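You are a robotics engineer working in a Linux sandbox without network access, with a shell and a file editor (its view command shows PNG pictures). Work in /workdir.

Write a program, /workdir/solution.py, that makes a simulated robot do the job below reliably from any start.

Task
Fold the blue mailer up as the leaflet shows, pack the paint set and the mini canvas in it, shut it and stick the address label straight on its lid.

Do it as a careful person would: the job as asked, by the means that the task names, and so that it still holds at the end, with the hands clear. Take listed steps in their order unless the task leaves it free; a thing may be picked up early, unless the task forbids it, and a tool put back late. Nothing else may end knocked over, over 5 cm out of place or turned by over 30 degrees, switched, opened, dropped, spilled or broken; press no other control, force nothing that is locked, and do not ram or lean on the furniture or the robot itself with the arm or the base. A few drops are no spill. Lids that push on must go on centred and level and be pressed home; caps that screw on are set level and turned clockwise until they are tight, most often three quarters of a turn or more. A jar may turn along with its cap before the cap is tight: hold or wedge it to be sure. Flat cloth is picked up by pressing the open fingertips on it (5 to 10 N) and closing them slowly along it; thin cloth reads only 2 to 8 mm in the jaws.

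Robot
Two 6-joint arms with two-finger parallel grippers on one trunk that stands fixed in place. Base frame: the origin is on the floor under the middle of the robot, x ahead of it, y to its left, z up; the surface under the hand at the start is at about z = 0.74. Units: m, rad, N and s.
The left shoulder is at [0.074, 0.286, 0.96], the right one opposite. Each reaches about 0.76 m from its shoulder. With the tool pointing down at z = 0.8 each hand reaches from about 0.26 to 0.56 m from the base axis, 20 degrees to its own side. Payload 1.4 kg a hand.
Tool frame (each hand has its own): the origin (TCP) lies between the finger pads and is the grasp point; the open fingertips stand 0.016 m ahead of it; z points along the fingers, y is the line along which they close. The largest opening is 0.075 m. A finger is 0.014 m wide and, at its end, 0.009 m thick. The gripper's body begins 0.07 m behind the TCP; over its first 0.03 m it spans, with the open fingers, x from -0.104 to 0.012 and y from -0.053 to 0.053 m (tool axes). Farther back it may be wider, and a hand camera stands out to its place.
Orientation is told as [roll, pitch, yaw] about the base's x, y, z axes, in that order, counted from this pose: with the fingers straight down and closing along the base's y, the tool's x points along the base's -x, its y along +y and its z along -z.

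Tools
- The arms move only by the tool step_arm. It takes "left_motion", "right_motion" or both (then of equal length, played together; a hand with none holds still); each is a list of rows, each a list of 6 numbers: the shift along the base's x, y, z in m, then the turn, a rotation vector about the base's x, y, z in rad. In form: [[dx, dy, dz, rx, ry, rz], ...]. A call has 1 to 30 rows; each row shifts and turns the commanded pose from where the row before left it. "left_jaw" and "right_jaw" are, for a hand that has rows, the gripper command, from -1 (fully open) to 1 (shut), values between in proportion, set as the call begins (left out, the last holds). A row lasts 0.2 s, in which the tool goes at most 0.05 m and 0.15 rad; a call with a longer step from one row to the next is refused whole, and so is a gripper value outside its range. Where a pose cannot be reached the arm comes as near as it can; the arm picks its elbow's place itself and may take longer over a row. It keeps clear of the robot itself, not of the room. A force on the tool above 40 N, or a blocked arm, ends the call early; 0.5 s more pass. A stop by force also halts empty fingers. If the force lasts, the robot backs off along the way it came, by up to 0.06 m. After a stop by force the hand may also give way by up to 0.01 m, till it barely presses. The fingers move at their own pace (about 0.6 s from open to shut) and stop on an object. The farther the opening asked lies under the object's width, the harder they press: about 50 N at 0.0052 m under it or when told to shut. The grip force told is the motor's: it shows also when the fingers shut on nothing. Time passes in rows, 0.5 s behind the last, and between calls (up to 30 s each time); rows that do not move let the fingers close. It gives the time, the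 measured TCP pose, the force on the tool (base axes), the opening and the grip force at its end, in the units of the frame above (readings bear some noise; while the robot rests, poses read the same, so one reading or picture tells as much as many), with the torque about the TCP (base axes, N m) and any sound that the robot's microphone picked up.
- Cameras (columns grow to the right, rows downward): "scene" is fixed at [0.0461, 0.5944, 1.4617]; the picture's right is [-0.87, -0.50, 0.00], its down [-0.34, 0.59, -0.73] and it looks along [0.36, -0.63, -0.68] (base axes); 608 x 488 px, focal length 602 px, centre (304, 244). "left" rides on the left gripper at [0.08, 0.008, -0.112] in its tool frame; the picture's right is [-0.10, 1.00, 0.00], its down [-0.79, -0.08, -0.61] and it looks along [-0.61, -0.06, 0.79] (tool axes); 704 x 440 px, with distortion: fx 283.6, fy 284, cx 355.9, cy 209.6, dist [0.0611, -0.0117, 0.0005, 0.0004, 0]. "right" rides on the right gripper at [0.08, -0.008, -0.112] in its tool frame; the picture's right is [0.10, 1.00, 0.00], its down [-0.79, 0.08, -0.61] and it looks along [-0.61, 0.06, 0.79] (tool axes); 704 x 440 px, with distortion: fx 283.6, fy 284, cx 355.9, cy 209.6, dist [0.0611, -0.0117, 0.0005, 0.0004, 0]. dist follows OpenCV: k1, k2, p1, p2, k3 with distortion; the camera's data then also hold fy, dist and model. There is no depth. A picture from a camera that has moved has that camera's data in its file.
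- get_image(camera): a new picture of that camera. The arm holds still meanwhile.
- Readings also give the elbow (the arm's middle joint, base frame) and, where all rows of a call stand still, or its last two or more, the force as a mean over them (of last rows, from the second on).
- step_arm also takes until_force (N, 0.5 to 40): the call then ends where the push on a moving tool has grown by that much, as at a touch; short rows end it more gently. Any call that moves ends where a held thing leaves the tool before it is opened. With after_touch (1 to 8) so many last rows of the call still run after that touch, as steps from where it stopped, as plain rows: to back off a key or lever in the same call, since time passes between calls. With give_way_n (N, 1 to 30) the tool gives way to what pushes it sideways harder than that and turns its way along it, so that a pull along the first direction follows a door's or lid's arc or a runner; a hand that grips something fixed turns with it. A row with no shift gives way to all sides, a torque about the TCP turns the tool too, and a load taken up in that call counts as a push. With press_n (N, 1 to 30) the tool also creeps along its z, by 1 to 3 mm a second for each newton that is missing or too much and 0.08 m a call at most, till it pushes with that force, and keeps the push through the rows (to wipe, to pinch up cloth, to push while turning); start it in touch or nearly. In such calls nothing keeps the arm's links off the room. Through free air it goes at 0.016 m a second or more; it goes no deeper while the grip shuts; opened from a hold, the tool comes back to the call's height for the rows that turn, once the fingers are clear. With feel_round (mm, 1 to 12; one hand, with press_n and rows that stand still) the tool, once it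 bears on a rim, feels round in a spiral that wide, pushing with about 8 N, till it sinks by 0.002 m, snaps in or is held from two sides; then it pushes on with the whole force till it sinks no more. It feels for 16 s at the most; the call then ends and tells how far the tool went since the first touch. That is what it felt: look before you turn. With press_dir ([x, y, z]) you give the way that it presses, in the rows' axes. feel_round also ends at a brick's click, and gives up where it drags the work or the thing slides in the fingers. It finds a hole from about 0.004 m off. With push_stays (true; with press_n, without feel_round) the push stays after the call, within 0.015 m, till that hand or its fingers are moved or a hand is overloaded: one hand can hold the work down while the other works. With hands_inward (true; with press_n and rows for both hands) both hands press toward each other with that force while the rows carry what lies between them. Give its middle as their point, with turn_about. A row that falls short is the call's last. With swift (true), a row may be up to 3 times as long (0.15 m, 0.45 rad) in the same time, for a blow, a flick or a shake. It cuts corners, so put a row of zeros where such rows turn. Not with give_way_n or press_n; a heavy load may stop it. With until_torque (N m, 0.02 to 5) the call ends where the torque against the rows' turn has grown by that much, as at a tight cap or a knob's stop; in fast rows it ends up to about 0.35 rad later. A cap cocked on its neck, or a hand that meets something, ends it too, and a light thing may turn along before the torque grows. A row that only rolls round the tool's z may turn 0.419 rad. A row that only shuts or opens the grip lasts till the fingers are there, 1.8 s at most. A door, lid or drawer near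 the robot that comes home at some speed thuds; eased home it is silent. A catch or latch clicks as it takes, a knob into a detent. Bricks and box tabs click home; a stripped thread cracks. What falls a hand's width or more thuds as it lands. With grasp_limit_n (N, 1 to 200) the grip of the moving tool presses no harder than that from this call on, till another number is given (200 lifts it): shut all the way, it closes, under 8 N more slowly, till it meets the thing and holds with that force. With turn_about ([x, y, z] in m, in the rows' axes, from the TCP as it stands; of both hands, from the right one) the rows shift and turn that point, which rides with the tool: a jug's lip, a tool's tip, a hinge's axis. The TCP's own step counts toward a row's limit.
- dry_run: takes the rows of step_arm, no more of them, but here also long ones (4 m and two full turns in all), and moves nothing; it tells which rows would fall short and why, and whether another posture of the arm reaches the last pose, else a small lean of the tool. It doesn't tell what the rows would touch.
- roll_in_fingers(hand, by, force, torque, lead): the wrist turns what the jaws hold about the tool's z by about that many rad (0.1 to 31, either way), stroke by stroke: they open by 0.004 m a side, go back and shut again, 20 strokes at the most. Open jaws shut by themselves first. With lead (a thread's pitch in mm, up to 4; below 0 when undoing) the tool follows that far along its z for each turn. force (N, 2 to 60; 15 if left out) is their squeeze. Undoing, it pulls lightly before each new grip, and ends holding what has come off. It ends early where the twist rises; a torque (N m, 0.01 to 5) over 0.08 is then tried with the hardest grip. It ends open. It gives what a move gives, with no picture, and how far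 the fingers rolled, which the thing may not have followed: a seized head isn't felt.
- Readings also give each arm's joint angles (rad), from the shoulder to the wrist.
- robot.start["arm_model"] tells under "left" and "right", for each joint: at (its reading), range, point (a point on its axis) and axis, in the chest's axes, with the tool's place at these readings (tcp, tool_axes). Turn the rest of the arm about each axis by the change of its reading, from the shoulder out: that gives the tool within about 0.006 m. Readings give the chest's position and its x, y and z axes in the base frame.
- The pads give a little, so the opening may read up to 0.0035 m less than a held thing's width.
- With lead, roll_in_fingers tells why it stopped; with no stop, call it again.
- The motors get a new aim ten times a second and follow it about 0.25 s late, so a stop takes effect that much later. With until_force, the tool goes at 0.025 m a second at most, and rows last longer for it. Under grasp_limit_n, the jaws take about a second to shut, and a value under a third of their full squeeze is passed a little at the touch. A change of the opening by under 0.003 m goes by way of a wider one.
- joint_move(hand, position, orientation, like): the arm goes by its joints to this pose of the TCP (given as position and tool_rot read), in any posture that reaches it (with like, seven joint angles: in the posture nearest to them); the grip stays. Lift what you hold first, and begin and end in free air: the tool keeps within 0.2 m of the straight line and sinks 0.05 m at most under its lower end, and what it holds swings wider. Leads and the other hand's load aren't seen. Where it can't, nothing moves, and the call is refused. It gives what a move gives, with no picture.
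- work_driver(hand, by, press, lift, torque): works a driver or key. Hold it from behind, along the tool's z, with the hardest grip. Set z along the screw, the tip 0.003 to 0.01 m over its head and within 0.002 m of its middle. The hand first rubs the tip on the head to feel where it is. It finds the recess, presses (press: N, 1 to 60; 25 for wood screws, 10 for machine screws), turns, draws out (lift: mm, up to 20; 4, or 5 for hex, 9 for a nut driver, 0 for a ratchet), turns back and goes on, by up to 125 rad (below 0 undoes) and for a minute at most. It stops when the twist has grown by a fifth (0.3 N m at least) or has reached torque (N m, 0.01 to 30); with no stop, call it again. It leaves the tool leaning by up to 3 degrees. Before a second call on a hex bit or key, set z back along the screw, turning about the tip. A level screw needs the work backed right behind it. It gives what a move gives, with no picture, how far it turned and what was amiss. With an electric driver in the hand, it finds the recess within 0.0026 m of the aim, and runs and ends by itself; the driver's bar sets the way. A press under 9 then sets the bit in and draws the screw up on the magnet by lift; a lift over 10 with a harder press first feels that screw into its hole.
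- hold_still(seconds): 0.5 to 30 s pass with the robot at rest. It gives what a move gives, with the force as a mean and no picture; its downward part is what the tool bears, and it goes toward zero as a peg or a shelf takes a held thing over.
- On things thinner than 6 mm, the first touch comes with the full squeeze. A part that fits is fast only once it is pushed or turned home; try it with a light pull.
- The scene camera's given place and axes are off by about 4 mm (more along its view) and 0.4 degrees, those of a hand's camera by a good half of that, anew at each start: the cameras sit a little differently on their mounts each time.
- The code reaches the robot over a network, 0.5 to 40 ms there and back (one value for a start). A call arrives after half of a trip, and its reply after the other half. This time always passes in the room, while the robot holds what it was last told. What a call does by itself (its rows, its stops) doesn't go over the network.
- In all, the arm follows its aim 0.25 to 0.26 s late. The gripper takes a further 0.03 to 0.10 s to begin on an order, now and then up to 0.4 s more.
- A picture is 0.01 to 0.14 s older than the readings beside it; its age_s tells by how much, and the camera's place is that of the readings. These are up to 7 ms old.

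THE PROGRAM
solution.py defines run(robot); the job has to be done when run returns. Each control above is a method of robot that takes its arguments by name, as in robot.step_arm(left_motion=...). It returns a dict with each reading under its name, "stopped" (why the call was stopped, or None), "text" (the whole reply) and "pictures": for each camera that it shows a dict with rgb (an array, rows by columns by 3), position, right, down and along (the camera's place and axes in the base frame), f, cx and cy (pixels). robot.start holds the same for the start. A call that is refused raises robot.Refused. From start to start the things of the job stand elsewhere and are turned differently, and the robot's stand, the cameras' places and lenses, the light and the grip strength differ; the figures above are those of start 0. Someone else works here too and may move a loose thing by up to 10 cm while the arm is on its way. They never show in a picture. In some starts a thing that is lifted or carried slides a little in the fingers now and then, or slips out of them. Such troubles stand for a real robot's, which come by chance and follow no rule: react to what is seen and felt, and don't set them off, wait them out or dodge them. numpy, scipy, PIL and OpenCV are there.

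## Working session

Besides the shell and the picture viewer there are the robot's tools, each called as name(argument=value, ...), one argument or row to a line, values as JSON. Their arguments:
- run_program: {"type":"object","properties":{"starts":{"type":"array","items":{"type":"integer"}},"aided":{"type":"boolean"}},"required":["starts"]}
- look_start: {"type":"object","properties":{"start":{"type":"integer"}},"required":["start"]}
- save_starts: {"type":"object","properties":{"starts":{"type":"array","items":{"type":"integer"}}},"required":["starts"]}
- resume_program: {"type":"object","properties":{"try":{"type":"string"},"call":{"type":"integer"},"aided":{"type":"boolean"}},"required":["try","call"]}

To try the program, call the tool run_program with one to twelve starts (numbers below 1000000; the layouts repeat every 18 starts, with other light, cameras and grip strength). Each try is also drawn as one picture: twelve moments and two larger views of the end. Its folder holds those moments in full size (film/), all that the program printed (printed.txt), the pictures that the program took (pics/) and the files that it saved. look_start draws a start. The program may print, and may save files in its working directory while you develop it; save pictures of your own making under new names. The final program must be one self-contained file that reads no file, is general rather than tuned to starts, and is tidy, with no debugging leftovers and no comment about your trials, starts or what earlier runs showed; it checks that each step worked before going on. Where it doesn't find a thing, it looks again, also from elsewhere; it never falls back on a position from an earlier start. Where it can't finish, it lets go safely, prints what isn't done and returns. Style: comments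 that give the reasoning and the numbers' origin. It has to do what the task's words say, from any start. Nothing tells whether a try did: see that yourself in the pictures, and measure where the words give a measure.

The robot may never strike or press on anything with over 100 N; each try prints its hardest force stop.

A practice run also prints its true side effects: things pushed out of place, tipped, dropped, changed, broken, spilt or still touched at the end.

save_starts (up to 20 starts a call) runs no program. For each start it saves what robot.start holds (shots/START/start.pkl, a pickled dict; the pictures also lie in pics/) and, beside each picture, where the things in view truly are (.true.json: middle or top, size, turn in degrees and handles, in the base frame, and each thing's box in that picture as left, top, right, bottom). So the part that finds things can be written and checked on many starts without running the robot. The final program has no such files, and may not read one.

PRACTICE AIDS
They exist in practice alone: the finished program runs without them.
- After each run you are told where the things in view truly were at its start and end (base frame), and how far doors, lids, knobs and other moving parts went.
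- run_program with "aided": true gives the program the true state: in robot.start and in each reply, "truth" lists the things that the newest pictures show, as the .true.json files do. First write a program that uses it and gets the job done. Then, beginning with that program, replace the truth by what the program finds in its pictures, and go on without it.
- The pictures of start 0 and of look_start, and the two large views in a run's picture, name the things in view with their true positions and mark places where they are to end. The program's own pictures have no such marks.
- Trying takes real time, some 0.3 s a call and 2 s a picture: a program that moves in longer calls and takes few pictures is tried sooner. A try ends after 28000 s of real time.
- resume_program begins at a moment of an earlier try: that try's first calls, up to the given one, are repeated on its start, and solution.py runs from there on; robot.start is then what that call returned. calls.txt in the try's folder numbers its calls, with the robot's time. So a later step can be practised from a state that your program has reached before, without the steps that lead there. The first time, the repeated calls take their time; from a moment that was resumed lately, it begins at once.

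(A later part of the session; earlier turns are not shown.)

```bash
cd /workdir; sed -n 1,330p src/fold.py
```

```text
def straddle(crease, inner, lean, width, flip):
    """The hand with its jaws across a crease: the inner pad's tip at (outward, up), leaning inward by lean degrees."""
    R = rot(-math.radians(lean) * EY)
    return crease @ tool(np.array([inner[0], 0, inner[1]]) + R[:, 0] * width / 2, -R[:, 2], flip * R[:, 0])


def standing(crease, at, lean, width, flip, above=0.0):
    """The same with the inner finger standing on the card; as it leans it rolls onto its tip's far corner."""
    turn, thick = math.radians(lean), 0.0076
    inner = (at - thick * (1 - math.cos(turn)), CARD / 2 + above + thick * max(0, math.sin(turn)))
    return straddle(crease, inner, lean, width, flip)


APPROACH = np.array([pose([0, 0, -d]) for d in (0.008, 0.02, 0.04, 0.06)])
SLANTS = [(0, 0)] + list(itertools.product(range(0, 360, 30), (12, 24, 35)))


def floor_holds(m, states, spots, slants=SLANTS, facings=range(0, 360, 45), graze=0.0):
    """Ways to hold the mailer down with shut fingertips, clear of the panels in all these states."""
    keys = list(itertools.product(spots, slants, facings))
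    return clear_holds(m, states, keys, [m.touching(*spot, m.leaning(*slant, facing), 1) for spot, slant, facing in keys], 0.1, graze)


def wall_holds(m, states, side, places, slants, facings=range(0, 360, 45)):
    """The same on top of a locked side wall."""
    keys = list(itertools.product(places, slants, facings))
    return clear_holds(m, states, keys, [standing_on(m.at("floor", side * 85, v, HEIGHT), m.leaning(*slant, facing))
                                         for v, slant, facing in keys], 0.04)


def rim_holds(m, states, places):
    """The same on the outer edge of either side wall, clear of the lid as it comes down between them."""
    keys = [((side, v), (90 - side * (90 + turn), lean), facing) for side, v, turn, lean, facing
            in itertools.product((1, -1), places, (-35, 0, 35), (15, 28), range(0, 360, 45))]
    return clear_holds(m, states, keys, [with_tip(m.at("floor", side * 89, v, HEIGHT), m.leaning(*slant, facing))
                                         for (side, v), slant, facing in keys], 0.05, 0.002)


def standing_on(point, axes):
    """The tool pose with the lowest part of the shut fingertips on a point."""
    corners = (FINGER_EDGES[:4] - TIP * EZ) @ axes.T
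    weights = np.exp(-corners[:, 2] / 0.001)
    return with_tip(point - np.r_[weights @ corners[:, :2] / weights.sum(), corners[:, 2].min()], axes)


def clear_holds(m, states, keys, poses, approach, graze=0.0):
    poses = np.array(poses)
    above = poses @ pose([0, 0, -approach])
    gap = np.min([state.gap(placed(poses, upper(SHUT_HAND, 0.012))) + graze for state in states]
                 + [m.gap(placed(poses @ pose([0, 0, -d]), SHUT_HAND)) for d in np.linspace(0.3, 1, 3) * approach], 0)
    return [Way([A, T], SHUT_HAND, key, key[1][1] * 1e-4 + max(0, 0.009 - g), presses=True)
            for A, T, key, g in zip(above, poses, keys, gap) if g > 0.005]


class Crease(Step):
    """Folds a flap of the flat blank with one hand.

    One finger holds the card down at the crease, the other takes the flap's cut edge by friction, and the hand
    rocks. Each stroke leaves the flap steeper, until the edge slides up the pad and the jaws shut on the flap.
    """
    ROCK = 42   # less gains too little a stroke against the card's spring-back

    def __init__(self, flap, length, places, goal=None, upright=85, dwell=10, enough=57):
        self.flap, self.length, self.places, self.goal, self.enough = flap, length / 1000, places, goal, enough
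        self.upright, self.dwell = upright, dwell
        self.name = f"crease the {flap if isinstance(flap, str) else flap[0]} flap"
        self.end = ("inner", flap[1]) if flap[0] == "top" else flap
        # The front ears are bent back where they meet a side's flap.
        self.loose, self.opening = [flap, self.end] + [("front ear", side) for side in (1, -1) if flap == "front"], 0.075

    def done(self, m, tries):
        return m.slope(self.end) > (self.upright - 4 * max(0, tries - 1) if self.goal else self.enough)

    def states(self, m):
        return [m, m.folded({self.flap: 90})]

    def ways(self, m):
        ways = []
        for along, flip in itertools.product(self.places, (1, -1)):
            C = m.crease(self.flap, along)
            poses = [standing(C, -0.01, 0, 0.075, flip, 0.075), standing(C, -0.004, 0, 0.075, flip),
                     standing(C, -0.004, self.ROCK, 0.075, flip), standing(C, -0.004, self.ROCK, 0, flip),
                     standing(C, -0.004, 0, 0, flip)]
            if self.goal:
                poses += [standing(C, -0.048, 47, 0.05, flip), standing(C, -self.length, 0, 0.075, flip)]
            balls = [placed(T, upper(OPEN_HAND if k < 3 else SHUT_HAND, 0.03)) for k, T in enumerate(poses)]
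            gap = m.gap(np.vstack(balls), [self.flap, self.end])
            if gap > 0:
                ways.append(Way(poses, OPEN_HAND, (along, flip), max(0, 0.008 - gap)))
        self.support = [1000 * apply(m.crease(self.flap, along), [out, 0, 0])[:2]
                        for along in self.places for out in (-0.015, 0.02)]
        return ways

    def run(self, bench, arm, way, *_):
        station, idle = bench.mailer.T, 0
        # On the flat card the outer finger must reach down to the table, 3 mm under the inner one.
        dip = -3.5
        bench.travel(arm, station @ way.poses[0], 0.075)
        look, sure = lambda: bench.look(arm, *self.loose, stay=True), True
        while (rest := bench.mailer.slope(self.end)) <= self.enough:
            before = bench.mailer.crease(self.flap, way.how[0])
            self.stroke(bench, arm, *way.how, dip if rest < 8 else 0)
            sure = look()
            if bench.mailer.slope(self.end) < rest + 3:
                idle += 1
                # If the card has slid, the inner finger didn't hold it; if not, the outer one passed over its edge.
                dip += 2.5 if (inv(before) @ bench.mailer.crease(self.flap, way.how[0]))[0, 3] < -0.005 else -2
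            if idle > 2 or np.linalg.norm((bench.mailer.T - station)[:3, 3]) > 0.035:
                raise Trouble("a flap doesn't stay up")
        if self.end != self.flap:
            # A crease softens as it is bent, so the first pinch may go almost wholly into the strip's other crease.
            self.stroke(bench, arm, *way.how, 0)
            sure = look()
        for _ in range(3 if self.goal else 0):
            self.fold_over(bench, arm, *way.how)
            sure = look()
            if self.done(bench.mailer, 0) or np.linalg.norm((bench.mailer.T - station)[:3, 3]) > 0.035:
                break
        if not self.goal:
            bench.rig.move({arm: shifted(arm.aim, 0.075 * EZ)}, speed=0.15)
        if not sure:
            bench.look(arm, *self.loose)

    def stroke(self, bench, arm, along, flip, lean):
        rig, rest = bench.rig, bench.mailer.slope(self.end)
        C = Mailer(bench.mailer.T).crease(self.flap, along)

        def aim(lean, width, force=0, above=0.0, at=-0.004, rise=0.0):
            T = standing(C, at, lean, width, flip, above) @ pose([0, 0, -rise])
            return arm.loaded(T, -force * EZ, apply(C, [at - 0.004, 0, CARD / 2]) if lean >= 0 else None)

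        def rise(width):
            """A stiff flap's edge may stick on the pad as the jaws close, so the hand rises with it."""
            height = math.sqrt(max(0, self.length ** 2 - width ** 2)) - self.length * math.sin(math.radians(rest))
            return max(0, height) if steep and self.end == self.flap else 0

        def rock(width, force, rise=0.0):
            rig.move({arm: [aim(lean, width - 0.00012 * lean * (width > 0.01), force, rise=rise)
                            for lean in np.linspace(0, self.ROCK, 6)]}, speed=0.06)

        # Under 33 degrees, the friction angle of pad and card, the edge can't slide up the pad.
        steep = rest > 34
        width = self.length * math.cos(math.radians(rest)) + 0.004
        wide = min(0.075, width + 0.012)
        at = -0.004 - (wide - width) / 2
        rig.move({arm: aim(lean, wide, 0, 0.008, at)}, speed=0.15, jaws={arm: wide})
        rig.settle(arm)
        rig.move({arm: [aim(lean, wide, 0, -0.002, at), aim(lean, wide, 14, 0, at)]}, speed=0.08)
        for _ in range(6):
            ask, before = min(width, arm.opening) - 0.012, arm.opening
            middle = (width + ask) / 2 if steep else width
            rig.play({arm: [aim(lean, middle, 14 if steep else 16, rise=rise(middle))] * 2}, {arm: ask},
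                     again=2, grasp_limit_n=16 if steep else 11)
            width = min(width + 0.004, arm.opening)
            if width < 0.7 * self.length or (arm.opening > before - 0.003 and arm.squeeze > 7):
                break
        if width < 0.7 * self.length and rest > 15:
            for width in np.linspace(width, 0, 4)[1:]:
                rig.play({arm: [aim(0, max(width, CARD), 10, at=-0.004 if width else -0.002, rise=rise(width))] * 2},
                         {arm: width}, again=2, grasp_limit_n=25 if self.end == self.flap else 35)
            high = max(0, rise(0) - 0.004)
            rock(CARD, 10 if high else 14, high)
            rig.move({arm: [aim(20, CARD, 8, rise=high), aim(0, CARD, 2, rise=high)]}, speed=0.1)
            rig.play({arm: [aim(0, 0.075, 0, high + above, -0.0375) for above in (0.002, 0.008, 0.008)]}, {arm: 0.075})
        elif width < 0.7 * self.length:
            rig.move({arm: [aim(0, width, 0, 0.008)] * 3}, jaws={arm: 0.075})
        else:
            rock(width, 19)
            rig.play({arm: [aim(self.ROCK, (arm.opening + 0.075) / 2, 10)] + [aim(self.ROCK, 0.075, 5)] * 2},
                     {arm: 0.075})
            rig.move({arm: [aim(self.ROCK, 0.075, 0, 0.004), aim(self.ROCK / 2, 0.075, 0, 0.006),
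                            aim(0, 0.075, 0, 0.008)]}, speed=0.1)

    def fold_over(self, bench, arm, along, flip):
        """The inner finger holds the card down farther in, and the outer one pushes the flap over toward it."""
        rig, C = bench.rig, bench.mailer.crease(self.flap, along)
        rest = math.radians(bench.mailer.angles[self.flap])
        # The steeper the flap stands already, the farther in the jaws reach, and the longer their lever may be.
        at = -min(self.length + 0.003, 0.07 - self.length * math.cos(rest))
        hinge, lever = np.array([at - 0.0076, CARD / 2]), 0.7 * self.length + 0.75 * max(0, -at - 0.05)
        span = np.ptp(PANELS[self.flap][3] @ np.abs(PANELS[self.flap][2][1::-1]))

        def push(angle):
            """The outer fingertip on the flap; the inner one keeps pressing with 11 N besides."""
            turn = math.radians(angle)
            normal = np.array([-math.sin(turn), math.cos(turn)])
            chord = lever * np.array([math.cos(turn), math.sin(turn)]) - CARD / 2 * normal - hinge
            width = np.linalg.norm(chord) - 0.0076
            T = standing(C, at, math.degrees(math.atan2(chord[1], chord[0])), width, flip)
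            down = max(0, -normal[1]) * crease_moment(span, angle) / lever
            force = max(17, 11 + down)
            x, z = hinge + chord * down / force
            rig.move({arm: arm.loaded(T, -force * EZ, apply(C, [x, 0, z]))}, speed=0.08, jaws={arm: width},
                     again=2, grasp_limit_n=40)

        above = standing(C, at, 0, 0.075, flip, 0.075)
        if arm.aim[2, 3] > above[2, 3] - 0.02:
            rig.move({arm: above}, speed=0.1, jaws={arm: 0.075})
        rig.move({arm: [standing(C, at, 0, 0.075, flip, 0.008), standing(C, at, 0, 0.075, flip, -0.002),
                        arm.loaded(standing(C, at, 0, 0.075, flip), -14 * EZ)]}, speed=0.08, jaws={arm: 0.075})
        for angle in np.arange(self.goal, 90, -12)[::-1]:
            push(angle)
        rig.wait(self.dwell if at < -self.length + 0.004 else 4)
        for angle in (self.goal - 20, 120, 100):
            push(angle)
        rig.move({arm: standing(C, at, 5, 0.075, flip, 0.005)}, speed=0.1, jaws={arm: 0.075})
        rig.move({arm: above}, speed=0.15)


class BackWall(Step):
    """Lifts the lid by its flap, takes hold of the lid itself and pushes the back wall over with it."""
    name = "fold the back wall"
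    support = [(0, 0), (0, 49), (0, -30)]
    loose, opening = ["back", "lid", "tuck", ("back ear", 1), ("back ear", -1)], 0.055
    LIFT = [(0, 90), (20, 68), (40, 46), (60, 24), (80, 0)]                # back wall, tuck flap
    PUSH = np.array([(38, 6), (55, -7), (70, -22), (92, -44), (120, -75), (138, -98), (150, -96), (180, -100)])   # back wall, lid
    PINCH, GRIP = 215, 182   # mm on the blank
    FREE, GOAL = 134, 169   # from the first on, pressing straight down will do, and the other hand makes way

    def done(self, m, tries):
        # Under 82 degrees its ears stand too high for the side walls to lock over them.
        return m.angles["back"] > 84 - 3 * max(0, tries - 1)

    def begun(self, m):
        return m.angles["back"] > 35 and m.angles["lid"] < -15

    def pushed(self, m, angle):
        return m.folded({"back": angle, "lid": np.interp(angle, *self.PUSH.T), "tuck": 0})

    def states(self, m):
        return [m.folded({"back": b, "lid": 0, "tuck": t}) for b, t in self.LIFT if not self.begun(m)] + [
            self.pushed(m, 110), self.pushed(m, self.FREE + 6), m.folded({"back": 76, "lid": -48, "tuck": 15})]

    def duties(self, m):
        # Only a slot is left between the two walls, so the fingers stand with their thin way across it.
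        slants = [(math.degrees(math.atan2(v, u)), math.hypot(u, v)) for u in (-20, -10, 0, 10, 20) for v in (0, -4)]
        spots = [("floor", u, v) for u in (-45, -25, 0, 25, 45) for v in (-13, -18)]
        m = m.folded({"front": min(m.angles["front"], 91)})   # it yields to their taper
        return [floor_holds(m, self.states(m), spots, slants, (0, 180), 0.003)]

    def ways(self, m):
        ways = []
        for u, flip, tilt in itertools.product((-25, 25), (1, -1), (0, -20, 20)):
            first = m.grasping("tuck", u, self.PINCH, flip, tilt)
            lift = [m.folded({"back": b, "lid": 0, "tuck": t}).grasping("tuck", u, self.PINCH, flip, tilt) for b, t in self.LIFT]
            poses = [shifted(first, -0.06 * first[:3, 2]), first, *lift, self.on_lid(m, 38, u, flip, tilt)]
            if self.begun(m):
                poses = self.over_flap(m, u, flip, tilt)[::-1]
            poses += [self.on_lid(m, b, u, flip, tilt) for b in (110, 140, self.GOAL)]
            poses += self.over_flap(self.released(m), u, flip, tilt)
            if self.pushed(m, 110).gap(placed(poses[-5], AJAR_HAND), ["lid", "tuck"]) > 0.004:
                ways.append(Way(poses, AJAR_HAND, (u, flip, tilt), abs(tilt) * 1e-4, shared=[slice(-3)]))
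        return ways

    def released(self, m):
        return m.folded({"back": 92, "lid": -52, "tuck": 19})

    def over_flap(self, m, u, flip, tilt):
        """The grasp on the lid, and the pose from which the open jaws reach it past the tuck flap."""
        G = m.grasping("lid", u, self.GRIP, flip, tilt)
        return [G, shifted(G, m.at("tuck", u, 255) - m.at("lid", u, self.GRIP) - 0.02 * G[:3, 2])]

    def on_lid(self, m, angle, u, flip, tilt):
        return self.pushed(m, angle).grasping("lid", u, self.GRIP, flip, tilt)

    def run(self, bench, arm, way, holder, hold):
        rig, m = bench.rig, bench.mailer
        u, *how = way.how
        wall, depth = 0.0592, self.GRIP / 1000 - 0.1082

        def on_flap(back, tuck):
            return m.folded({"back": back, "lid": 0, "tuck": tuck}).grasping("tuck", u, self.PINCH, *how)

        def tips():
            return apply(inv(m.crease("back")), tip_of(arm.now()))[[0, 2]]

        def wall_angle():
            bend = math.acos(np.clip((tips() @ tips() - wall ** 2 - depth ** 2) / (2 * wall * depth), -1, 1))
            return math.degrees(math.atan2(*tips()[::-1]) + math.atan2(depth * math.sin(bend), wall + depth * math.cos(bend)))

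        def sunk(angle):
            """The wall's angle by the fingertips' height alone; the lid gives by 6 degrees between the pads."""
            slope = math.radians(self.pushed(m, angle).slope("lid") - 6)
            return 180 - math.degrees(math.asin(np.clip((tips()[1] - depth * math.sin(slope)) / wall, 0, 1)))

        def aim(angle, straight_down=False):
            """With the load that the two creases put on the hand, and a push that keeps the floor from tipping."""
            now = self.pushed(m, angle)
            twist = crease_moment(0.157, -now.angles["lid"])
            normal = now.way("back", 0, 0, 1)
            push = 0.65 * (crease_moment(0.17, angle) + twist) / wall
            push = push * EZ / normal[2] if straight_down else push * normal - 4 * now.way("back", 0, 1, 0)
            return arm.loaded(self.on_lid(m, angle, u, *how), push, now.at("lid", u, 108.2), 0.7 * twist * now.way("lid", -1, 0, 0))

        bench.press(holder, hold, 21)
        bench.travel(arm, m.T @ way.poses[0], self.opening if self.begun(m) else 0.032)
        rig.move({arm: m.T @ way.poses[1]}, speed=0.05)
        rig.grip({arm: 0}, grasp_limit_n=200)
        if not self.begun(m):
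            rig.move({arm: [on_flap(*key) for key in self.LIFT]}, speed=0.1)
            # The grip is changed where wall and lid stay by themselves, or a fingertip would catch in the flap's crease.
            rig.move({arm: [on_flap(60, 8), on_flap(38, 18)]}, speed=0.1)
            rig.grip({arm: 0.04})
            rig.move({arm: self.on_lid(m, 38, u, *how)}, speed=0.06)
            rig.grip({arm: 0})
        if arm.opening < 0.001:
            raise Trouble("the jaws missed the lid")
        angle = 122
        rig.move({arm: [aim(a) for a in (55, 70, 85, 100, 112, angle) if a > m.angles["back"]]}, speed=0.06)
        for _ in range(4):
            if wall_angle() < self.FREE - 2:
                angle = min(angle + 0.9 * (self.FREE - wall_angle()), 145)
                rig.move({arm: [aim(angle)] * 2}, speed=0.06)
        rig.move({arm: aim(self.FREE + 2, straight_down=True)}, speed=0.06)
        bench.let_go(holder)
        bench.mailer = self.pushed(m, self.FREE + 4)
        bench.park(holder)
        angle = self.GOAL - 6
        try:
            rig.move({arm: [aim(a, straight_down=True) for a in np.linspace(self.FREE + 8, angle, 3)]}, speed=0.06)
            for _ in range(4):
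                if sunk(angle) < self.GOAL - 2 and arm.force[2] < 28:
                    angle = min(angle + self.GOAL - sunk(angle), angle + 8, 180)
                    rig.move({arm: [aim(angle, straight_down=True)] * 2}, speed=0.06)
        except Trouble:
            # The wall has been pushed as hard as the robot allows; a little less will hold it there.
            rig.move({arm: [aim(angle - 7, straight_down=True)] * 2}, speed=0.04)
        rig.wait(12)
```

```bash
cd /workdir; sed -n 330,590p src/fold.py
```

```text
        rig.wait(12)
        debug_look(bench, arm, "back", angle, wall_angle(), sunk(angle))
        grasp, away = self.over_flap(self.released(m), u, *how)
        rig.move({arm: [self.on_lid(m, angle, u, *how) for angle in (150, 130, 110)] + [grasp]}, speed=0.08)
        rig.grip({arm: self.opening})
        rig.move({arm: away}, speed=0.12)
        bench.mailer = self.released(m).folded({("back ear", side): -45 for side in (1, -1)})
        bench.look(arm, *self.loose)


def side_holds(m, states, side, firm=False):
    """Holds at the far end from the side that is being worked on. Only those on the floor keep it from tipping."""
    far = lambda turn: 90 + side * (90 + turn)
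    slants = [(0, 0)] + [(far(turn), lean) for turn in (-50, 0, 50) for lean in (14, 26)]
    holds = []
    if m.angles["outer", -side] < 8 and not firm:
        # The standing flap and the ears leave little room there; they yield to the fingers' taper.
        for graze, places in ((0, (0,)), (0.003, (-25, 25))):
            if len(holds) < 8:
                holds += floor_holds(m, states, [(("outer", -side), -side * 116, v) for v in places], slants, graze=graze)
    elif m.locked(-side) and not firm:
        holds = wall_holds(m, states, -side, (-15, 15), slants)
    for graze in (0, 0.003):
        if len(holds) < 8:
            holds += floor_holds(m, states, [("floor", -side * u, v) for u in (28, 43) for v in (-20, -5, 15)],
                                 [(far(turn), lean) for turn in (-20, 0, 20, 40) for lean in (18, 27)],
                                 [far(turn) for turn in range(-60, 61, 20)], graze)
    return holds


class Ear(Step):
    """Pinches an ear from above and turns it round its upright crease, so that its wall bears no load."""
    OUT, UP, GOAL, LET_GO = 35, 31, 146, 106   # mm from the ear's crease and from its wall's; degrees

    def __init__(self, wall, side):
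        self.wall, self.ear, self.side, self.name = wall, (wall + " ear", side), side, f"turn a {wall} ear in"
        self.upward, self.opposite = (EY, "front ear") if wall == "back" else (-EY, "back ear")
        self.loose = [self.ear]

    def done(self, m, tries):
        return m.angles[self.ear] > 62

    def pinching(self, m, angle, flip, tilt):
        # An ear that is turned in would strike the floor if its wall leaned inward.
        F = m.folded({self.ear: angle, self.wall: np.interp(angle, (0, 40), (m.angles[self.wall], 90.5))}).frame(self.ear)
        tip = apply(F, (self.side * (85 + self.OUT) * EX + (49 + self.UP) * self.upward + 1.5 * EZ) / 1000)
        lean = math.radians(tilt)
        return tool(tip, -F[:3, :3] @ (math.cos(lean) * self.upward + math.sin(lean) * self.side * EX), flip * F[:3, 2])

    def duties(self, m):
        return [side_holds(m, [m], self.side)]

    def ways(self, m):
        ways, rest, inner = [], m.angles[self.ear], ("inner", self.side)
        # The fingers' sloping edge passes over the side's standing flap, which yields if it is steeper than 72 degrees.
        m = m.folded({inner: m.angles[inner] - max(0, m.slope(inner) - 72)})
        for ahead, flip, tilt in itertools.product((0, 20, 40), (1, -1), (0, -7, -14, 8, 18)):
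            # The open jaws may start ahead of the ear, which saves the wrist some of its turn.
            first, width = rest + ahead, 0.022 + 0.07 * math.tan(math.radians(ahead))
            poses = np.array([self.pinching(m, angle, flip, tilt) for angle in np.linspace(first, self.GOAL, 17)])
            last = self.pinching(m, self.LET_GO, flip, tilt)
            gap = min(m.gap(placed(poses[0] @ np.r_[[np.eye(4)], APPROACH], hand_shape(min(width, 0.075))), [self.ear]).min(),
                      m.gap(placed(poses, SHUT_HAND), [self.ear, (self.opposite, self.side)]).min() + 0.004)
            if gap > 0.003 and width < 0.085:
                poses = [poses[0] @ pose([0, 0, -0.05]), *poses[::4], last @ pose([0, 0, -0.05])]
                ways.append(Way(poses, AJAR_HAND, (first, width, flip, tilt),
                                max(0, 0.008 - gap) + 1e-4 * abs(tilt) + 5e-5 * ahead))
        return ways

    def run(self, bench, arm, way, holder, hold):
        rig, m = bench.rig, bench.mailer
        first, width, *how = way.how
        bench.press(holder, hold, 14)
        bench.travel(arm, m.T @ way.poses[0], width)
        rig.move({arm: m.T @ way.poses[1]}, speed=0.1)
        rig.grip({arm: 0}, grasp_limit_n=200)
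        if not 0.001 < arm.opening < 0.006:
            raise Trouble("the jaws missed the ear")
        twist = crease_moment(0.054, self.GOAL) * m.crease(self.ear)[:3, 1]
        rig.move({arm: [self.pinching(m, angle, *how) for angle in np.linspace(first, self.GOAL - 15, 6)]
                  + [arm.loaded(self.pinching(m, self.GOAL, *how), np.zeros(3), torque=-twist)]}, speed=0.08)
        rig.wait(8)
        rig.move({arm: [self.pinching(m, angle, *how) for angle in np.linspace(self.GOAL, self.LET_GO, 4)]}, speed=0.08)
        rig.grip({arm: 0.014})
        rig.move({arm: m.T @ way.poses[-1]}, speed=0.15)
        bench.let_go(holder)
        bench.mailer = m.folded({self.ear: 85})
        bench.look(arm, self.ear)


def with_side(m, side, outer, slope):
    """The mailer with an outer wall at one angle and the inner wall at another slope."""
    # The two creases beside the narrow strip on top share the bend.
    top = (slope - outer) / 2
    return m.folded({("outer", side): outer, ("top", side): top, ("inner", side): slope - outer - top})


class RollOver(Step):
    """The jaws lift an outer wall by its inner one; then one finger tips that over, and the jaws shut on both."""
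    name = "roll a side wall over"
    LIFT = [(20, 84), (40, 93), (59, 102)]   # outer wall, slope of the inner wall
    # The same, with the wrist's lean outward and how far down the inner wall its finger is.
    CLOSE = [(45, 152, 45, 40), (62, 155, 45, 40), (80, 165, 40, 40), (90, 185, 38, 36), (90, 205, 38, 26), (90, 230, 38, 17)]
    HOME = [(90, 234, 18, 22), (90, 242, 4, 30), (90, 252, 0, 38), (90, 270, 0, 39), (90, 270, 0, 43)]

    def __init__(self, side):
        self.side, self.outer, self.inner, self.clicks = side, ("outer", side), ("inner", side), 0
        self.loose, self.opening = [self.outer, ("top", side), self.inner], 0.075

    def done(self, m, tries):
        # Tabs that have missed their slots can stand on the floor and look just the same.
        return m.locked(self.side) and (self.clicks > 0 or tries > 2)

    def raised(self, m):
        return m if m.angles[self.outer] > 18 else m.folded({self.outer: 28})

    def states(self, m):
        return [m, m.folded({self.outer: 86}), with_side(m, self.side, 90, 180)]

    def duties(self, m):
        return [] if m.locked(self.side) else [side_holds(m, self.states(m), self.side, firm=self.raised(m) is not m)]

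    def axes(self, m, flip, tilt, lean):
        """Out from the wall, up along the fingers, and the tool's axes."""
        out, _, up = (m.crease(self.outer)[:3, :3] @ rot(math.radians(lean) * EY)).T
        return out, up, tool(0 * EZ, -rot(math.radians(tilt) * out) @ up, flip * out)[:3, :3]

    def lifting(self, m, v, flip, tilt):
        """With the inner wall pinched: where it stands, on its way up, and where it will stay."""
        rest = (m.angles[self.outer], m.slope(self.inner))
        return [with_tip(with_side(m, self.side, outer, slope).at(self.inner, self.side * 186, v),
                         self.axes(m, flip, tilt, 90 - slope)[2])
                for outer, slope in [rest] + self.LIFT + [(30, min(28 + rest[1] - rest[0], 106))]]

    def jaws(self, m, v, flip, tilt, outer, slope, lean, reach, width=None):
        """The hand's pose and opening with one finger so far down the inner wall and the other at the outer wall."""
        s, (out, up, axes) = self.side, self.axes(m, flip, tilt, lean)
        m = with_side(m, s, outer, slope)
        face = m.way(self.inner, 0, 0, -1)
        tip = m.at(self.inner, s * (154.1 + reach), v, 0) + 0.0076 * max(0, out @ face) * face
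        if width is None:
            wall = np.array([m.at(self.outer, s * u, v, 0) - tip for u in np.linspace(100, 148.8, 25)])
            width = (wall @ out)[wall @ up >= min(0, (wall @ up).max())].max()
        return with_tip(tip + out * width / 2, axes), width

    def stroke(self, m, *how):
        """From clear of the walls as they stand to where the inner one hangs over the ears."""
        outer, slope = m.angles[self.outer], m.slope(self.inner)
        lean = np.interp(slope, (170, 215), (45, 38))
        keys = [(outer, slope - 22, lean, 36)] + [(outer + 4, s, lean, 40) for s in (135, 150) if s > slope]
        width = min(0.075, self.jaws(m, *how, *keys[-1])[1] + 0.009)
        keys = [(*key, width) for key in keys] + [key for key in self.CLOSE[:-1] if key[0] > outer + 8 and key[1] > slope]
        return [self.jaws(m, *how, *key) for key in keys + self.CLOSE[-1:]]

    def ways(self, m):
        ways = []
        own = [(part, self.side) for part in ("outer", "top", "inner", "front ear", "back ear")]
        for how in itertools.product((-26, -16, -8, 8, 16, 26), (1, -1), (0, -7, 7, -16, 16, -25, 25)):
            stroke = [self.jaws(m, *how, *key) for key in self.CLOSE[-1:] + self.HOME[1::3]]
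            if not m.locked(self.side):
                stroke = self.stroke(self.raised(m), *how) + stroke[1:]
            poses = [T for T, _ in stroke]
            gap = min(m.gap(placed(T, hand_shape(width)), own) for T, width in stroke)
            if self.raised(m) is not m:
                poses = [self.lifting(m, *how)[k] for k in (0, 3, 4)] + poses
            if gap > 0.003:
                poses = [poses[0] @ pose([0, 0, -0.045])] + poses + [poses[-1] @ pose([0, 0, -0.062])]
                ways.append(Way(poses, hand_shape(0.045), how, max(0, 0.008 - gap) + 1e-4 * abs(how[2]),
                                shared=[slice(-3)]))
        return ways

    def run(self, bench, arm, way, holder, hold=None):
        rig, m, clicks = bench.rig, bench.mailer, bench.rig.clicks
        if hold:
            bench.press(holder, hold, 20)
            if self.raised(m) is not m:
                self.lift(bench, arm, way)
            self.roll(bench, arm, way.how, holder)
        else:
            bench.travel(arm, m.T @ way.poses[-1], 0.03)
        try:
            self.lock(bench, arm, way)
        except Trouble as trouble:
            debug('!!', trouble)
        self.clicks += rig.clicks - clicks
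        self.release(bench, arm, way, self.clicks > 0)

    def lift(self, bench, arm, way):
        rig = bench.rig
        first, *lift, last = self.lifting(bench.mailer, *way.how)
        bench.travel(arm, bench.mailer.T @ way.poses[0], 0.032)
        rig.move({arm: first}, speed=0.1)
        rig.grip({arm: 0}, grasp_limit_n=200)
        rig.move({arm: lift}, speed=0.06)
        rig.wait(4)
        if arm.opening < 0.001:
            raise Trouble("the jaws lost the side wall")
        rig.move({arm: last}, speed=0.08)
        rig.grip({arm: 0.032})
        rig.move({arm: last @ pose([0, 0, -0.045])}, speed=0.12)
        bench.mailer = self.raised(bench.mailer)
        bench.look(arm, *self.loose)
        if self.raised(bench.mailer) is not bench.mailer:
            raise Trouble("a side wall doesn't stay up")

    def roll(self, bench, arm, how, holder):
        rig, m = bench.rig, bench.mailer
        stroke = self.stroke(m, *how)
        bench.travel(arm, stroke[0][0] @ pose([0, 0, -0.02]), stroke[0][1])
        for T, width in stroke:
            rig.move({arm: T}, speed=0.08, jaws={arm: width}, grasp_limit_n=50)
        debug_side(bench, arm, self.side, 'rolled')
        self.bear_down(bench, arm, how)
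        bench.let_go(holder)
        bench.mailer = with_side(m, self.side, 90, 230)
        bench.park(holder)

    def bear_down(self, bench, arm, how):
        """The slanted pad presses on the inner wall's upper edge, which bends the outer crease of the two alone.

        Left to itself that crease stops at 70 degrees with the tabs barely in; set further, it pushes them home.
        """
        T, width = self.jaws(bench.mailer, *how, *self.CLOSE[-1])
        bench.rig.move({arm: arm.loaded(shifted(T, -0.004 * EZ), -11 * EZ)}, speed=0.04, jaws={arm: width})
        debug_side(bench, arm, self.side, 'borne')
        bench.rig.wait(8)
        bench.rig.move({arm: T}, speed=0.06)

    def lock(self, bench, arm, way):
        """The jaws hold both walls flat together, the tabs over their slots, and slide down them."""
        rig, clicks, m = bench.rig, bench.rig.clicks, bench.mailer
        *swing, (clamp, _), (home, _) = (self.jaws(m, *way.how, *key) for key in self.HOME)
        for T, width in swing[2 * m.locked(self.side):]:
            rig.move({arm: T}, speed=0.05, jaws={arm: width}, grasp_limit_n=50)
        debug_side(bench, arm, self.side, 'swung')
        # Two walls and the ears between them are 9 mm thick. It takes a hard squeeze to scrape the tabs over the
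        # floor to their slots, but only under a light one can the inner wall slide down.
        for squeeze, ease in ((0.005, 0.0086), (0.012, 0.0084), (0.0045, 0.009), (0.012, 0.008), (0.004, 0.008), (0.012, 0.0087)):
            rig.play({arm: [clamp] * 4}, {arm: squeeze}, grasp_limit_n=50)
            debug_side(bench, arm, self.side, 'clamp', squeeze * 1000)
            rig.play({arm: [clamp] * 3}, {arm: ease})
            debug_side(bench, arm, self.side, 'ease', ease * 1000)
            if rig.clicks == clicks:
                rig.move({arm: arm.loaded(home, -7 * EZ)}, speed=0.025)
                debug_side(bench, arm, self.side, 'drag')
            if rig.clicks > clicks or self.clicks:
                break
            rig.move({arm: home}, speed=0.05, jaws={arm: 0.012})

    def release(self, bench, arm, way, locked):
        # Walls that have not locked spring apart and outward, and would cling to the fingers.
        rig, m = bench.rig, bench.mailer
        aside = (not locked) * 0.01 * m.way("floor", self.side, 0, 0)
        rig.play({arm: [shifted(arm.now(), aside)] * 3}, {arm: 0.03 if locked else 0.075}, again=2)
        rig.move({arm: shifted(m.T @ way.poses[-1], aside)}, speed=0.1)
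        bench.mailer = with_side(m, self.side, 90, 270)
        bench.look(arm, *self.loose)
```

```bash
cd /workdir; cat src/pack.py; cat src/things.py
```

```text
class BendTuck(Step):
    """Pinches the tuck flap again and bends it forward, while it keeps the lid down."""
    name = "bend the tuck flap"
    BEND = [(-75, 75), (-92, 110), (-92, 128)]   # lid, tuck flap
    LET_GO = (-66, 82)
    loose, opening = ["lid", "tuck"], 0.05

    def done(self, m, tries):
        return m.angles["tuck"] > 54

    def states(self, m):
        return [m, m.folded({"lid": self.BEND[0][0], "tuck": 40}), m.folded({"lid": self.BEND[-1][0], "tuck": 90})]

    def duties(self, m):
        slants = [(0, 0)] + list(itertools.product(range(180, 361, 30), (10, 20)))
        return [floor_holds(m, [m], [("floor", u, -22) for u in (-35, 0, 35)], slants, (0, 180)) + rim_holds(m, [m], (-35,))]

    def pinching(self, m, lid, tuck, u, flip, tilt):
        return m.folded({"lid": lid, "tuck": tuck}).grasping("tuck", u, 217, flip, tilt)

    def ways(self, m):
        ways = []
        for how in itertools.product((-25, 25), (1, -1), (0, -15, 15)):
            # The jaws come over the flap nearly upright, and turn it that far as they shut.
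            keys = [(m.angles["lid"], max(m.angles["tuck"], 75 - m.slope("lid")))] + self.BEND + [self.LET_GO]
            poses = [self.pinching(m, *key, *how) for key in keys]
            gap = min(m.folded({"lid": lid}).gap(placed(T, upper(SHUT_HAND, 0.01)), ["tuck"]) for T, (lid, _) in zip(poses, keys))
            if gap > 0.004:
                poses = [poses[0] @ pose([0, 0, -0.06])] + poses + [poses[-1] @ pose([0, 0, -0.06])]
                ways.append(Way(poses, AJAR_HAND, how, max(0, 0.01 - gap) + 1e-4 * abs(how[2])))
        return ways

    def run(self, bench, arm, way, holder, hold):
        rig, m, poses = bench.rig, bench.mailer, list(bench.mailer.T @ way.poses)
        bench.press(holder, hold, 18)
        bench.travel(arm, poses[0], 0.07)
        rig.move({arm: poses[1]}, speed=0.1)
        rig.play({arm: [arm.aim] * 6}, {arm: 0}, grasp_limit_n=200)
        if not 0.001 < arm.opening < 0.007:
            raise Trouble("the jaws missed the tuck flap")
        lid, tuck = self.BEND[-1]
        bent, twist = m.folded({"lid": lid}), crease_moment(0.147, tuck - 15)
        last = arm.loaded(poses[-3], 1.5 * twist / 0.095 * bent.way("lid", 0, 0, -1), bent.at("lid", way.how[0], 203),
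                          twist * m.T[:3, 0])
        rig.move({arm: poses[2:-3] + [last]}, speed=0.08)
        rig.wait(10)
        debug_look(bench, arm, "tuck")
        rig.move({arm: poses[-2]}, speed=0.08)
        rig.grip({arm: 0.03})
        rig.move({arm: poses[-1]}, speed=0.15)
        bench.let_go(holder)
        bench.mailer = m.folded({"lid": -60, "tuck": 77})
        bench.look(arm, *self.loose)


class Pack(Step):
    """Lays a thing lengthwise into the middle of the box, on what is there already."""

    def __init__(self, bench, thing, level):
        self.bench, self.thing, self.name = bench, thing, f"pack the {thing.name}"
        self.place = pose([0, 0.001, CARD + level])

    def done(self, m, tries):
        return self.thing.packed

    def ways(self, m):
        ways = []
        for (arm, tilt), (gap, _) in self.bench.grasps_on(self.thing).items():
            for flip in (1, -1):
                G = self.place @ self.thing.grasp(flip, tilt)
                poses = np.array([shifted(G, 0.075 * EZ), shifted(G, 0.03 * EZ), G])
                shape = hand_shape(2 * self.thing.half[1] + 0.008)
                inside = m.gap(placed(poses, upper(shape, 0.01))).min()
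                if inside > -0.001:   # the box gives way to a finger that grazes it
                    ways.append(Way(poses, shape, (flip, tilt), max(0, GOOD - gap) / 2 + 1e-4 * abs(tilt), only=arm))
        return ways

    def run(self, bench, arm, way, *_):
        bench.carry(self.thing, arm, *way.how, bench.mailer.T @ self.place)
        bench.look(arm)


class Shut(Step):
    """One finger brings the lid over; with the other it pinches the tuck flap in and takes it past the front wall."""
    name = "shut the lid"
    loose, opening = ["lid", "tuck"], 0.075
    ON_LID, ON_FLAP = 32, 29   # mm from the flap's crease
    # The lid's slope, the wrist's lean backward, and the finger's distance from the flap's crease. It stays near that
    # crease until the flap points below the other finger, or lid and flap would jam between the two.
    OVER = np.array([(20, 22, 26), (60, 22, 24), (90, 22, 17), (110, 18, 16), (125, 13, 19), (134, 10, 25), (136, 10, ON_LID)])
    # The lid's slope and the flap's angle. From 106 degrees on, the flap's edge passes inside the front wall.
    TUCK = [(137, 98), (138, 118), (148, 118), (158, 116)]

    def __init__(self, afterwards):
        self.afterwards = afterwards

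    def done(self, m, tries):
        return m.slope("lid") > 170

    def closing(self, m, slope, tuck=None):
        return m.folded({"back": 90, "lid": slope - 90, "tuck": m.angles["tuck"] if tuck is None else tuck})

    def states(self, m):
        return [m] + [self.closing(m, slope) for slope in (90, 135)] + [self.closing(m, 180, 90)]

    def sequel(self, m):
        # The shut box has nothing left to slide it by.
        return self.afterwards, self.closing(m, 180, 90).folded({("wing", side): 90 for side in (1, -1)})

    def duties(self, m):
        return [rim_holds(m, self.states(m), (-25, 0, 25))]

    def pushing(self, m, u, flip, tilt, slope, lean, reach, width=0.075):
        """The hand's pose with the rear finger on the lid."""
        m = self.closing(m, slope)
        tip, back = m.at("lid", u, 203 - reach, 0), m.T[:3, :3] @ rot(-math.radians(lean) * EX) @ EY
        # While the lid hangs back, it is its free end that the finger touches.
        tip = tip + max(0, (m.at("lid", u, 204.5, 0) - tip) @ back) * back
        return tool(tip - back * width / 2, -rot(math.radians(tilt) * back) @ cross(m.T[:3, 0], back), flip * back)

    def pinching(self, m, u, flip, tilt, slope, tuck):
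        """The hand's pose and opening with the other finger on the flap as well."""
        bent = self.closing(m, slope, tuck)
        chord = (bent.at("lid", u, 203 - self.ON_LID, 0) - bent.at("tuck", u, 203 + self.ON_FLAP, 0)) @ m.T[:3, :3]
        width = np.linalg.norm(chord)
        return self.pushing(m, u, flip, tilt, slope, math.degrees(math.atan2(-chord[2], chord[1])), self.ON_LID, width), width

    def over(self, m):
        first = min(m.slope("lid") - 8, 122)
        return [(first, *(np.interp(first, self.OVER[:, 0], column) for column in self.OVER.T[1:]))] + [
            key for key in self.OVER if key[0] > first + 5]

    def ways(self, m):
        ways = []
        for how in itertools.product((-25, 0, 25), (1, -1), (0, -15, 15)):
            poses = [self.pushing(m, *how, *key) for key in self.over(m)]
            poses += [self.pinching(m, *how, *key)[0] for key in self.TUCK[1::2]] + [self.pushing(m, *how, 180, 0, self.ON_LID)]
            ways.append(Way([poses[0] @ pose([0, 0, -0.07])] + poses + [shifted(poses[-1], 0.05 * EZ)], OPEN_HAND, how,
                            1e-4 * abs(how[2]) + 4e-5 * abs(how[0])))
        return ways

    def run(self, bench, arm, way, holder, hold):
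        rig, m, how = bench.rig, bench.mailer, way.how

        def aim(T, slope, reach=self.ON_LID, down=False, more=0):
            """With the push that the lid's crease asks for."""
            lid = self.closing(m, slope)
            normal = lid.way("lid", 0, 0, 1)
            push = crease_moment(0.157, max(13, slope - 90)) / (0.095 - reach / 1000) * (slope > m.slope("lid"))
            push = (push + more) * (EZ / normal[2] if down else normal)
            return arm.loaded(T, push, lid.at("lid", how[0], 203 - reach, 0))

        bench.press(holder, hold, 18)
        bench.travel(arm, m.T @ way.poses[0], 0.075)
        rig.move({arm: [aim(self.pushing(m, *how, *key), key[0], key[2]) for key in self.over(m)]}, speed=0.08)
        debug_lid(bench, arm, "over")
        T = self.pushing(m, *how, *self.OVER[-1])
        rig.insist(arm, T)
        debug_lid(bench, arm, "insist")
        # Lid and flap push the soft arm about in ways that are hard to foresee, so each aim takes over the last one's lead.
        for slope, tuck in [(136, None)] + self.TUCK:
            lead, (T, width) = (arm.aim - T)[:3, 3], self.pinching(m, *how, slope, tuck)
            rig.move({arm: shifted(T, lead)}, speed=0.06, jaws={arm: width}, grasp_limit_n=40)
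            rig.insist(arm, T)
            debug_lid(bench, arm, "tuck", slope, tuck, round(width * 1000), (tip_of(arm.now()) - tip_of(T)) @ m.T[:3, :3] * 1000)
        for slope, opening in ((161, width + 0.012), (165, 0.075)):
            T = self.pushing(m, *how, slope, -8, self.ON_LID, opening)
            rig.move({arm: aim(T, slope, down=True)}, speed=0.06, jaws={arm: opening})
            debug_lid(bench, arm, "open")
        home = self.pushing(m, *how, 181, 0, self.ON_LID)
        for more in (4, 10):
            rig.move({arm: aim(home, 181, more=more)}, speed=0.05)
            debug_lid(bench, arm, "home", more)
        # Held shut for a while, the lid's crease gives up a part of its spring.
        rig.wait(15)
        rig.move({arm: [home, m.T @ way.poses[-1]]}, speed=0.1)
        debug_lid(bench, arm, "free")
        bench.let_go(holder)
        bench.mailer = self.sequel(m)[1]
        bench.look(arm, *self.loose, thorough=True)


class StickLabel(Step):
    """Peels the label off its feeder by its free end and lays it on the lid, where the other hand pins it."""
    name = "stick the label on"
    SPOT = np.array([0.018, 0.0015, HEIGHT / 1000])   # as the leaflet draws it
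    PINCH, EDGE = -0.024, -0.014   # along the label: the fingertips, and the feeder's edge, where it bends
    # While it is laid, the fingertips' height and how far they fall back, so that the far end stays where it lands.
    LAY = [(0.075, -0.018), (0.05, -0.018), (0.034, -0.016), (0.02, -0.008), (0.009, -0.002), (0.003, 0)]

    def __init__(self, bench, turn):
        self.bench, self.label, self.place = bench, bench.label, pose(self.SPOT, rot(math.radians(turn) * EZ))

    def done(self, m, tries):
        return self.label.packed

    def pinching(self, aside, bend, flip):
        """In the label's frame: the hand comes from one side by some degrees and bends the end up by some more."""
        R = rot(-math.radians(bend) * EX)
        return tool(self.EDGE * EY + R @ ((self.PINCH - self.EDGE) * EY), R @ rot(math.radians(aside) * EZ) @ EY, flip * R @ EZ)

    def picks(self):
        """For each arm and angle of the hand on the label: the clearance and the grasp."""
        bench, found = self.bench, {}
        bench.note_things(without=self.label)
        for arm, aside, flip, bend in itertools.product(bench.arms, (0, 20, -20, 40, -40), (1, -1), (30, 40, 50, 60)):
            G = shifted(self.label.T, self.label.height * EZ) @ self.pinching(aside, bend, flip)
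            way = Way([G @ pose([0, 0, -0.03]), G, shifted(G, 0.08 * EZ)], AJAR_HAND, None)
            gap = min(way.clearance(arm, np.eye(4)[None], bench.room, True)[0], 2 * GOOD) - 5e-5 * bend
            feeder = box_distance(placed(G, upper(AJAR_HAND, 0.02))[:, :3], *self.label.box()).min()
            if feeder > 0.008 and gap > found.get((arm, aside, flip), (0.002,))[0]:
                found[arm, aside, flip] = (gap, G)
        bench.note_things()
        return found

    def duties(self, m):
        spot = apply(self.place, 0.012 * EY)
        slants = [(0, 0)] + list(itertools.product(math.degrees(yaw_of(self.place)) + np.arange(0, 181, 45), (15, 30)))
        keys = list(itertools.product([None], slants, range(0, 360, 45)))
        return [clear_holds(m, [m], keys, [standing_on(spot, m.leaning(*slant, facing)) for _, slant, facing in keys], 0.05)]

    def ways(self, m):
        ways = []
        for ((arm, aside, flip), (gap, _)), bend in itertools.product(self.picks().items(), (35, 50)):
            G = self.pinching(aside, bend, flip)
            poses = [self.place @ shifted(G, (up + 0.005 * (bend < 40)) * EZ - back * EY) for up, back in self.LAY]
            away = shifted(poses[-1], -0.035 * self.place[:3, 1] + 0.004 * EZ)
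            if m.gap(placed(poses[-1], upper(SHUT_HAND, 0.025))) > 0.002:
                ways.append(Way(poses + [away, shifted(away, 0.05 * EZ)], SHUT_HAND, (aside, flip, bend),
                                max(0, GOOD - gap) / 2 + 5e-5 * abs(aside), only=arm, shared=[slice(-3, None)]))
        return ways

    def run(self, bench, arm, way, holder, hold):
        rig, label, poses = bench.rig, self.label, list(bench.mailer.T @ way.poses)
        bench.park(holder)
        G = self.picks()[(arm, *way.how[:2])][1]
        bench.note_things(without=label)
        bench.travel(arm, shifted(G @ pose([0, 0, -0.03]), 0.03 * EZ), 0.036)
        G = bench.confirm(label, arm) @ G
        rig.move({arm: [G @ pose([0, 0, -0.03]), G]}, speed=0.05)
        rig.play({arm: [arm.aim] * 6}, {arm: 0}, grasp_limit_n=20)
        out = -label.T[:3, 1]
        rig.move({arm: [shifted(G, way * out + up * EZ) for way, up in ((0.005, 0.015), (-0.005, 0.04), (-0.01, 0.08))]},
                 speed=0.04)
        arm.load = np.array([[0, 0, 0.035, 0.01], [0, 0, 0.06, 0.015]])
        bench.travel(arm, poses[0])
        arm.load = arm.load[:0]
        label_note(bench, arm, 'above')
        rig.move({arm: poses[1:-2]}, speed=0.04)
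        label_note(bench, arm, 'laid')
        bench.press(holder, hold, 9, first=False)
        label_note(bench, arm, 'pinned')
        rig.move({arm: shifted(arm.aim, 0.003 * EZ)}, jaws={arm: 0.008})
        rig.move({arm: poses[-2]}, speed=0.02)
        label_note(bench, arm, 'back')
        rig.move({arm: poses[-1]}, speed=0.1)
        bench.let_go(holder)
        label_note(bench, arm, 'free')
        bench.look(holder)
        label.packed = bench.find_stuck_label(holder)


class SmoothLabel(Step):
    """Dabs the label down all over."""
    name = "press the label down"

    def __init__(self, bench):
        self.bench, self.pressed = bench, False

    def done(self, m, tries):
        return self.pressed

    def ways(self, m):
        middle = np.r_[apply(inv(self.bench.mailer.T), self.bench.label.stuck.T[:3, 3])[:2], HEIGHT / 1000]
        # The fingers keep to the lid, whose front edge is 0.046 m from its middle.
        front, back = np.clip(middle[1] + np.array([-0.03, 0.03]), -0.04, 0.042) - middle[1]
        return [Way([with_tip(middle + [0, v, up], m.leaning(*slant, facing)) for v, up in ((0, 0.05), (front, 0), (back, 0))],
                    OPEN_HAND, (slant, facing), 3e-4 * slant[1])
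                for slant in [(0, 0)] + list(itertools.product((90, 270), (15, 30))) for facing in (90, 270)]

    def run(self, bench, arm, way, *_):
        rig, (above, first, last) = bench.rig, bench.mailer.T @ way.poses
        bench.travel(arm, above, 0.034)
        for width, shares in ((0.034, np.linspace(0.05, 0.95, 5)), (0.01, np.linspace(0.95, 0.05, 5))):
            dabs = [between(first, last, share) for share in shares]
            rig.move({arm: [P for T in dabs for P in (shifted(T, 0.008 * EZ), shifted(T, -0.002 * EZ),
                                                      *[arm.loaded(T, -6 * EZ)] * 3, shifted(T, 0.008 * EZ))]},
                     speed=0.05, jaws={arm: width})
        rig.move({arm: above}, speed=0.15)
        self.pressed = True
        label_note(bench, arm, 'smooth')
        bench.look(arm, "lid")
        bench.label.packed = bench.find_stuck_label(arm)


class Thing:
    """A loose thing, known by the colour and the size (m) of its top."""

    def __init__(self, name, colour, length, width, height):
        self.name, self.colour, self.height = name, colour, height
        self.half = np.array([length, width, height]) / 2
        self.outline = np.array(box_corners(-1, 1, -1, 1)) * self.half[:2]
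        self.T = None   # on the table under its middle
        self.packed = self.moved_aside = False

    def box(self):
        return shifted(self.T, self.height / 2 * EZ), self.half

    def grasp(self, flip, tilt):
        """The tool pose across its width, in its own frame; the fingertips stay 4 mm above what it lies on."""
        axes = rot((flip < 0) * np.pi * EZ) @ DOWN @ rot(math.radians(tilt) * EY)
        return with_tip([0, 0, 0.004 + 0.006 * abs(math.sin(math.radians(tilt)))], axes)

    def layers(self):
        """Outlines on its top, each with what its colours count for it."""
        return [(self.outline, {self.colour: 1, "wood": -1, "card": -0.5})]

    def silhouette(self, camera):
        return 1 - camera.shows("wood") - camera.shows("card") - camera.hidden

    def find(self, cameras, near=None, within=0.0):
        """Looks for it all over the table, or within some distance of a pose and at its level. Tells if it is there."""
        cell, corner, shape, level = 0.004, np.array([0.1, -0.66]), (170, 290), TABLE
        if near is not None:
            corner, shape, level = near[:2, 3] - within - 0.07, (round(2 * (within + 0.07) / cell),) * 2, near[2, 3]
        layers = []
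        for outline, colours in self.layers():
            votes = (sum(weight * camera.shows(colour) for colour, weight in colours.items()) for camera in cameras)
            layers.append((outline, mosaic(cameras, votes, cell, corner, shape, level + self.height)))
        T, quality = match_outlines(layers, cell, corner, 3, 6)
        debug('   quality', self.name, float(quality))
        if quality > 0.4:
            self.T = self.refined(cameras, shifted(T, (level - TABLE) * EZ))
        return quality > 0.4

    def refined(self, cameras, T):
        """The pose near T at which its rim best fits its silhouette in the nearest pictures."""
        rim, normals = edge_points(self.outline, 0.003)
        views = []
        for camera in sorted(cameras, key=lambda c: np.linalg.norm(c.T[:3, 3] - T[:3, 3])):
            # Where a side is turned to the camera, its lower edge is the rim.
            facing = dot(apply(inv(T), camera.T[:3, 3]) - rim, normals) > 0
            points = rim + (self.height - 2 * self.half[2] * facing)[:, None] * EZ
            pixels = camera.project(apply(T, points + np.array([-0.008, 0.008])[:, None, None] * normals))
            seen = (camera.inside(pixels) & (sample(camera.hidden, pixels) == 0)).all(0)
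            if seen.mean() > 0.6 and len(views) < 6:
                views.append((camera, cv2.GaussianBlur(self.silhouette(camera), (0, 0), 1), points[seen], normals[seen]))

        def moved(x):
            return T @ pose([x[0], x[1], 0], rot(x[2] / self.half[0] * EZ))

        def misfit(x, depths):
            return sum((np.sign(depths) @ sample(image, camera.project(apply(moved(x), points + depths[:, None, None] * out)))).sum()
                       for camera, image, points, out in views)

        x = np.zeros(3)
        for reach in (0.006, 0.002):
            x = optimize.minimize(misfit, x, (np.linspace(-reach, reach, 6),), "Nelder-Mead", options={
                "initial_simplex": x + reach * np.eye(4, 3), "xatol": 1e-4, "fatol": 1.0}).x
        return moved(x)


class Label(Thing):
    """The label, which sticks out over the front edge of its dark feeder; its y runs toward the feeder."""
    BEHIND, FEEDER = 0.0475, np.array([0.06, 0.059, 0.0375])   # the feeder's middle from the label's; its half sizes

    def __init__(self):
        super().__init__("label", "white", 0.054, 0.07, 0)
        self.height = 2 * self.FEEDER[2]
        self.stuck = Thing("label", "white", *2 * self.half)   # the same once it is on the lid

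    def box(self):
        return self.T @ pose([0, self.BEHIND, self.height / 2]), self.FEEDER

    def layers(self):
        x, y, _ = self.FEEDER
        top = box_corners(-x, x, self.BEHIND - y, self.BEHIND + y)
        notch = self.outline[[0, 3, 2, 1]].clip([-1, self.BEHIND - y], 1)
        return [(self.outline, {"white": 1, "dark": -1, "wood": -1, "card": -1}),
                (np.vstack([top[:1], notch, top[1:]]), {"dark": 1, "white": -1, "wood": -1, "card": -1})]

    def silhouette(self, camera):
        return camera.shows("white")


def loose_things():
    return Thing("paint set", "orange", 0.11, 0.038, 0.018), Thing("canvas", "white", 0.076, 0.051, 0.017), Label()
```

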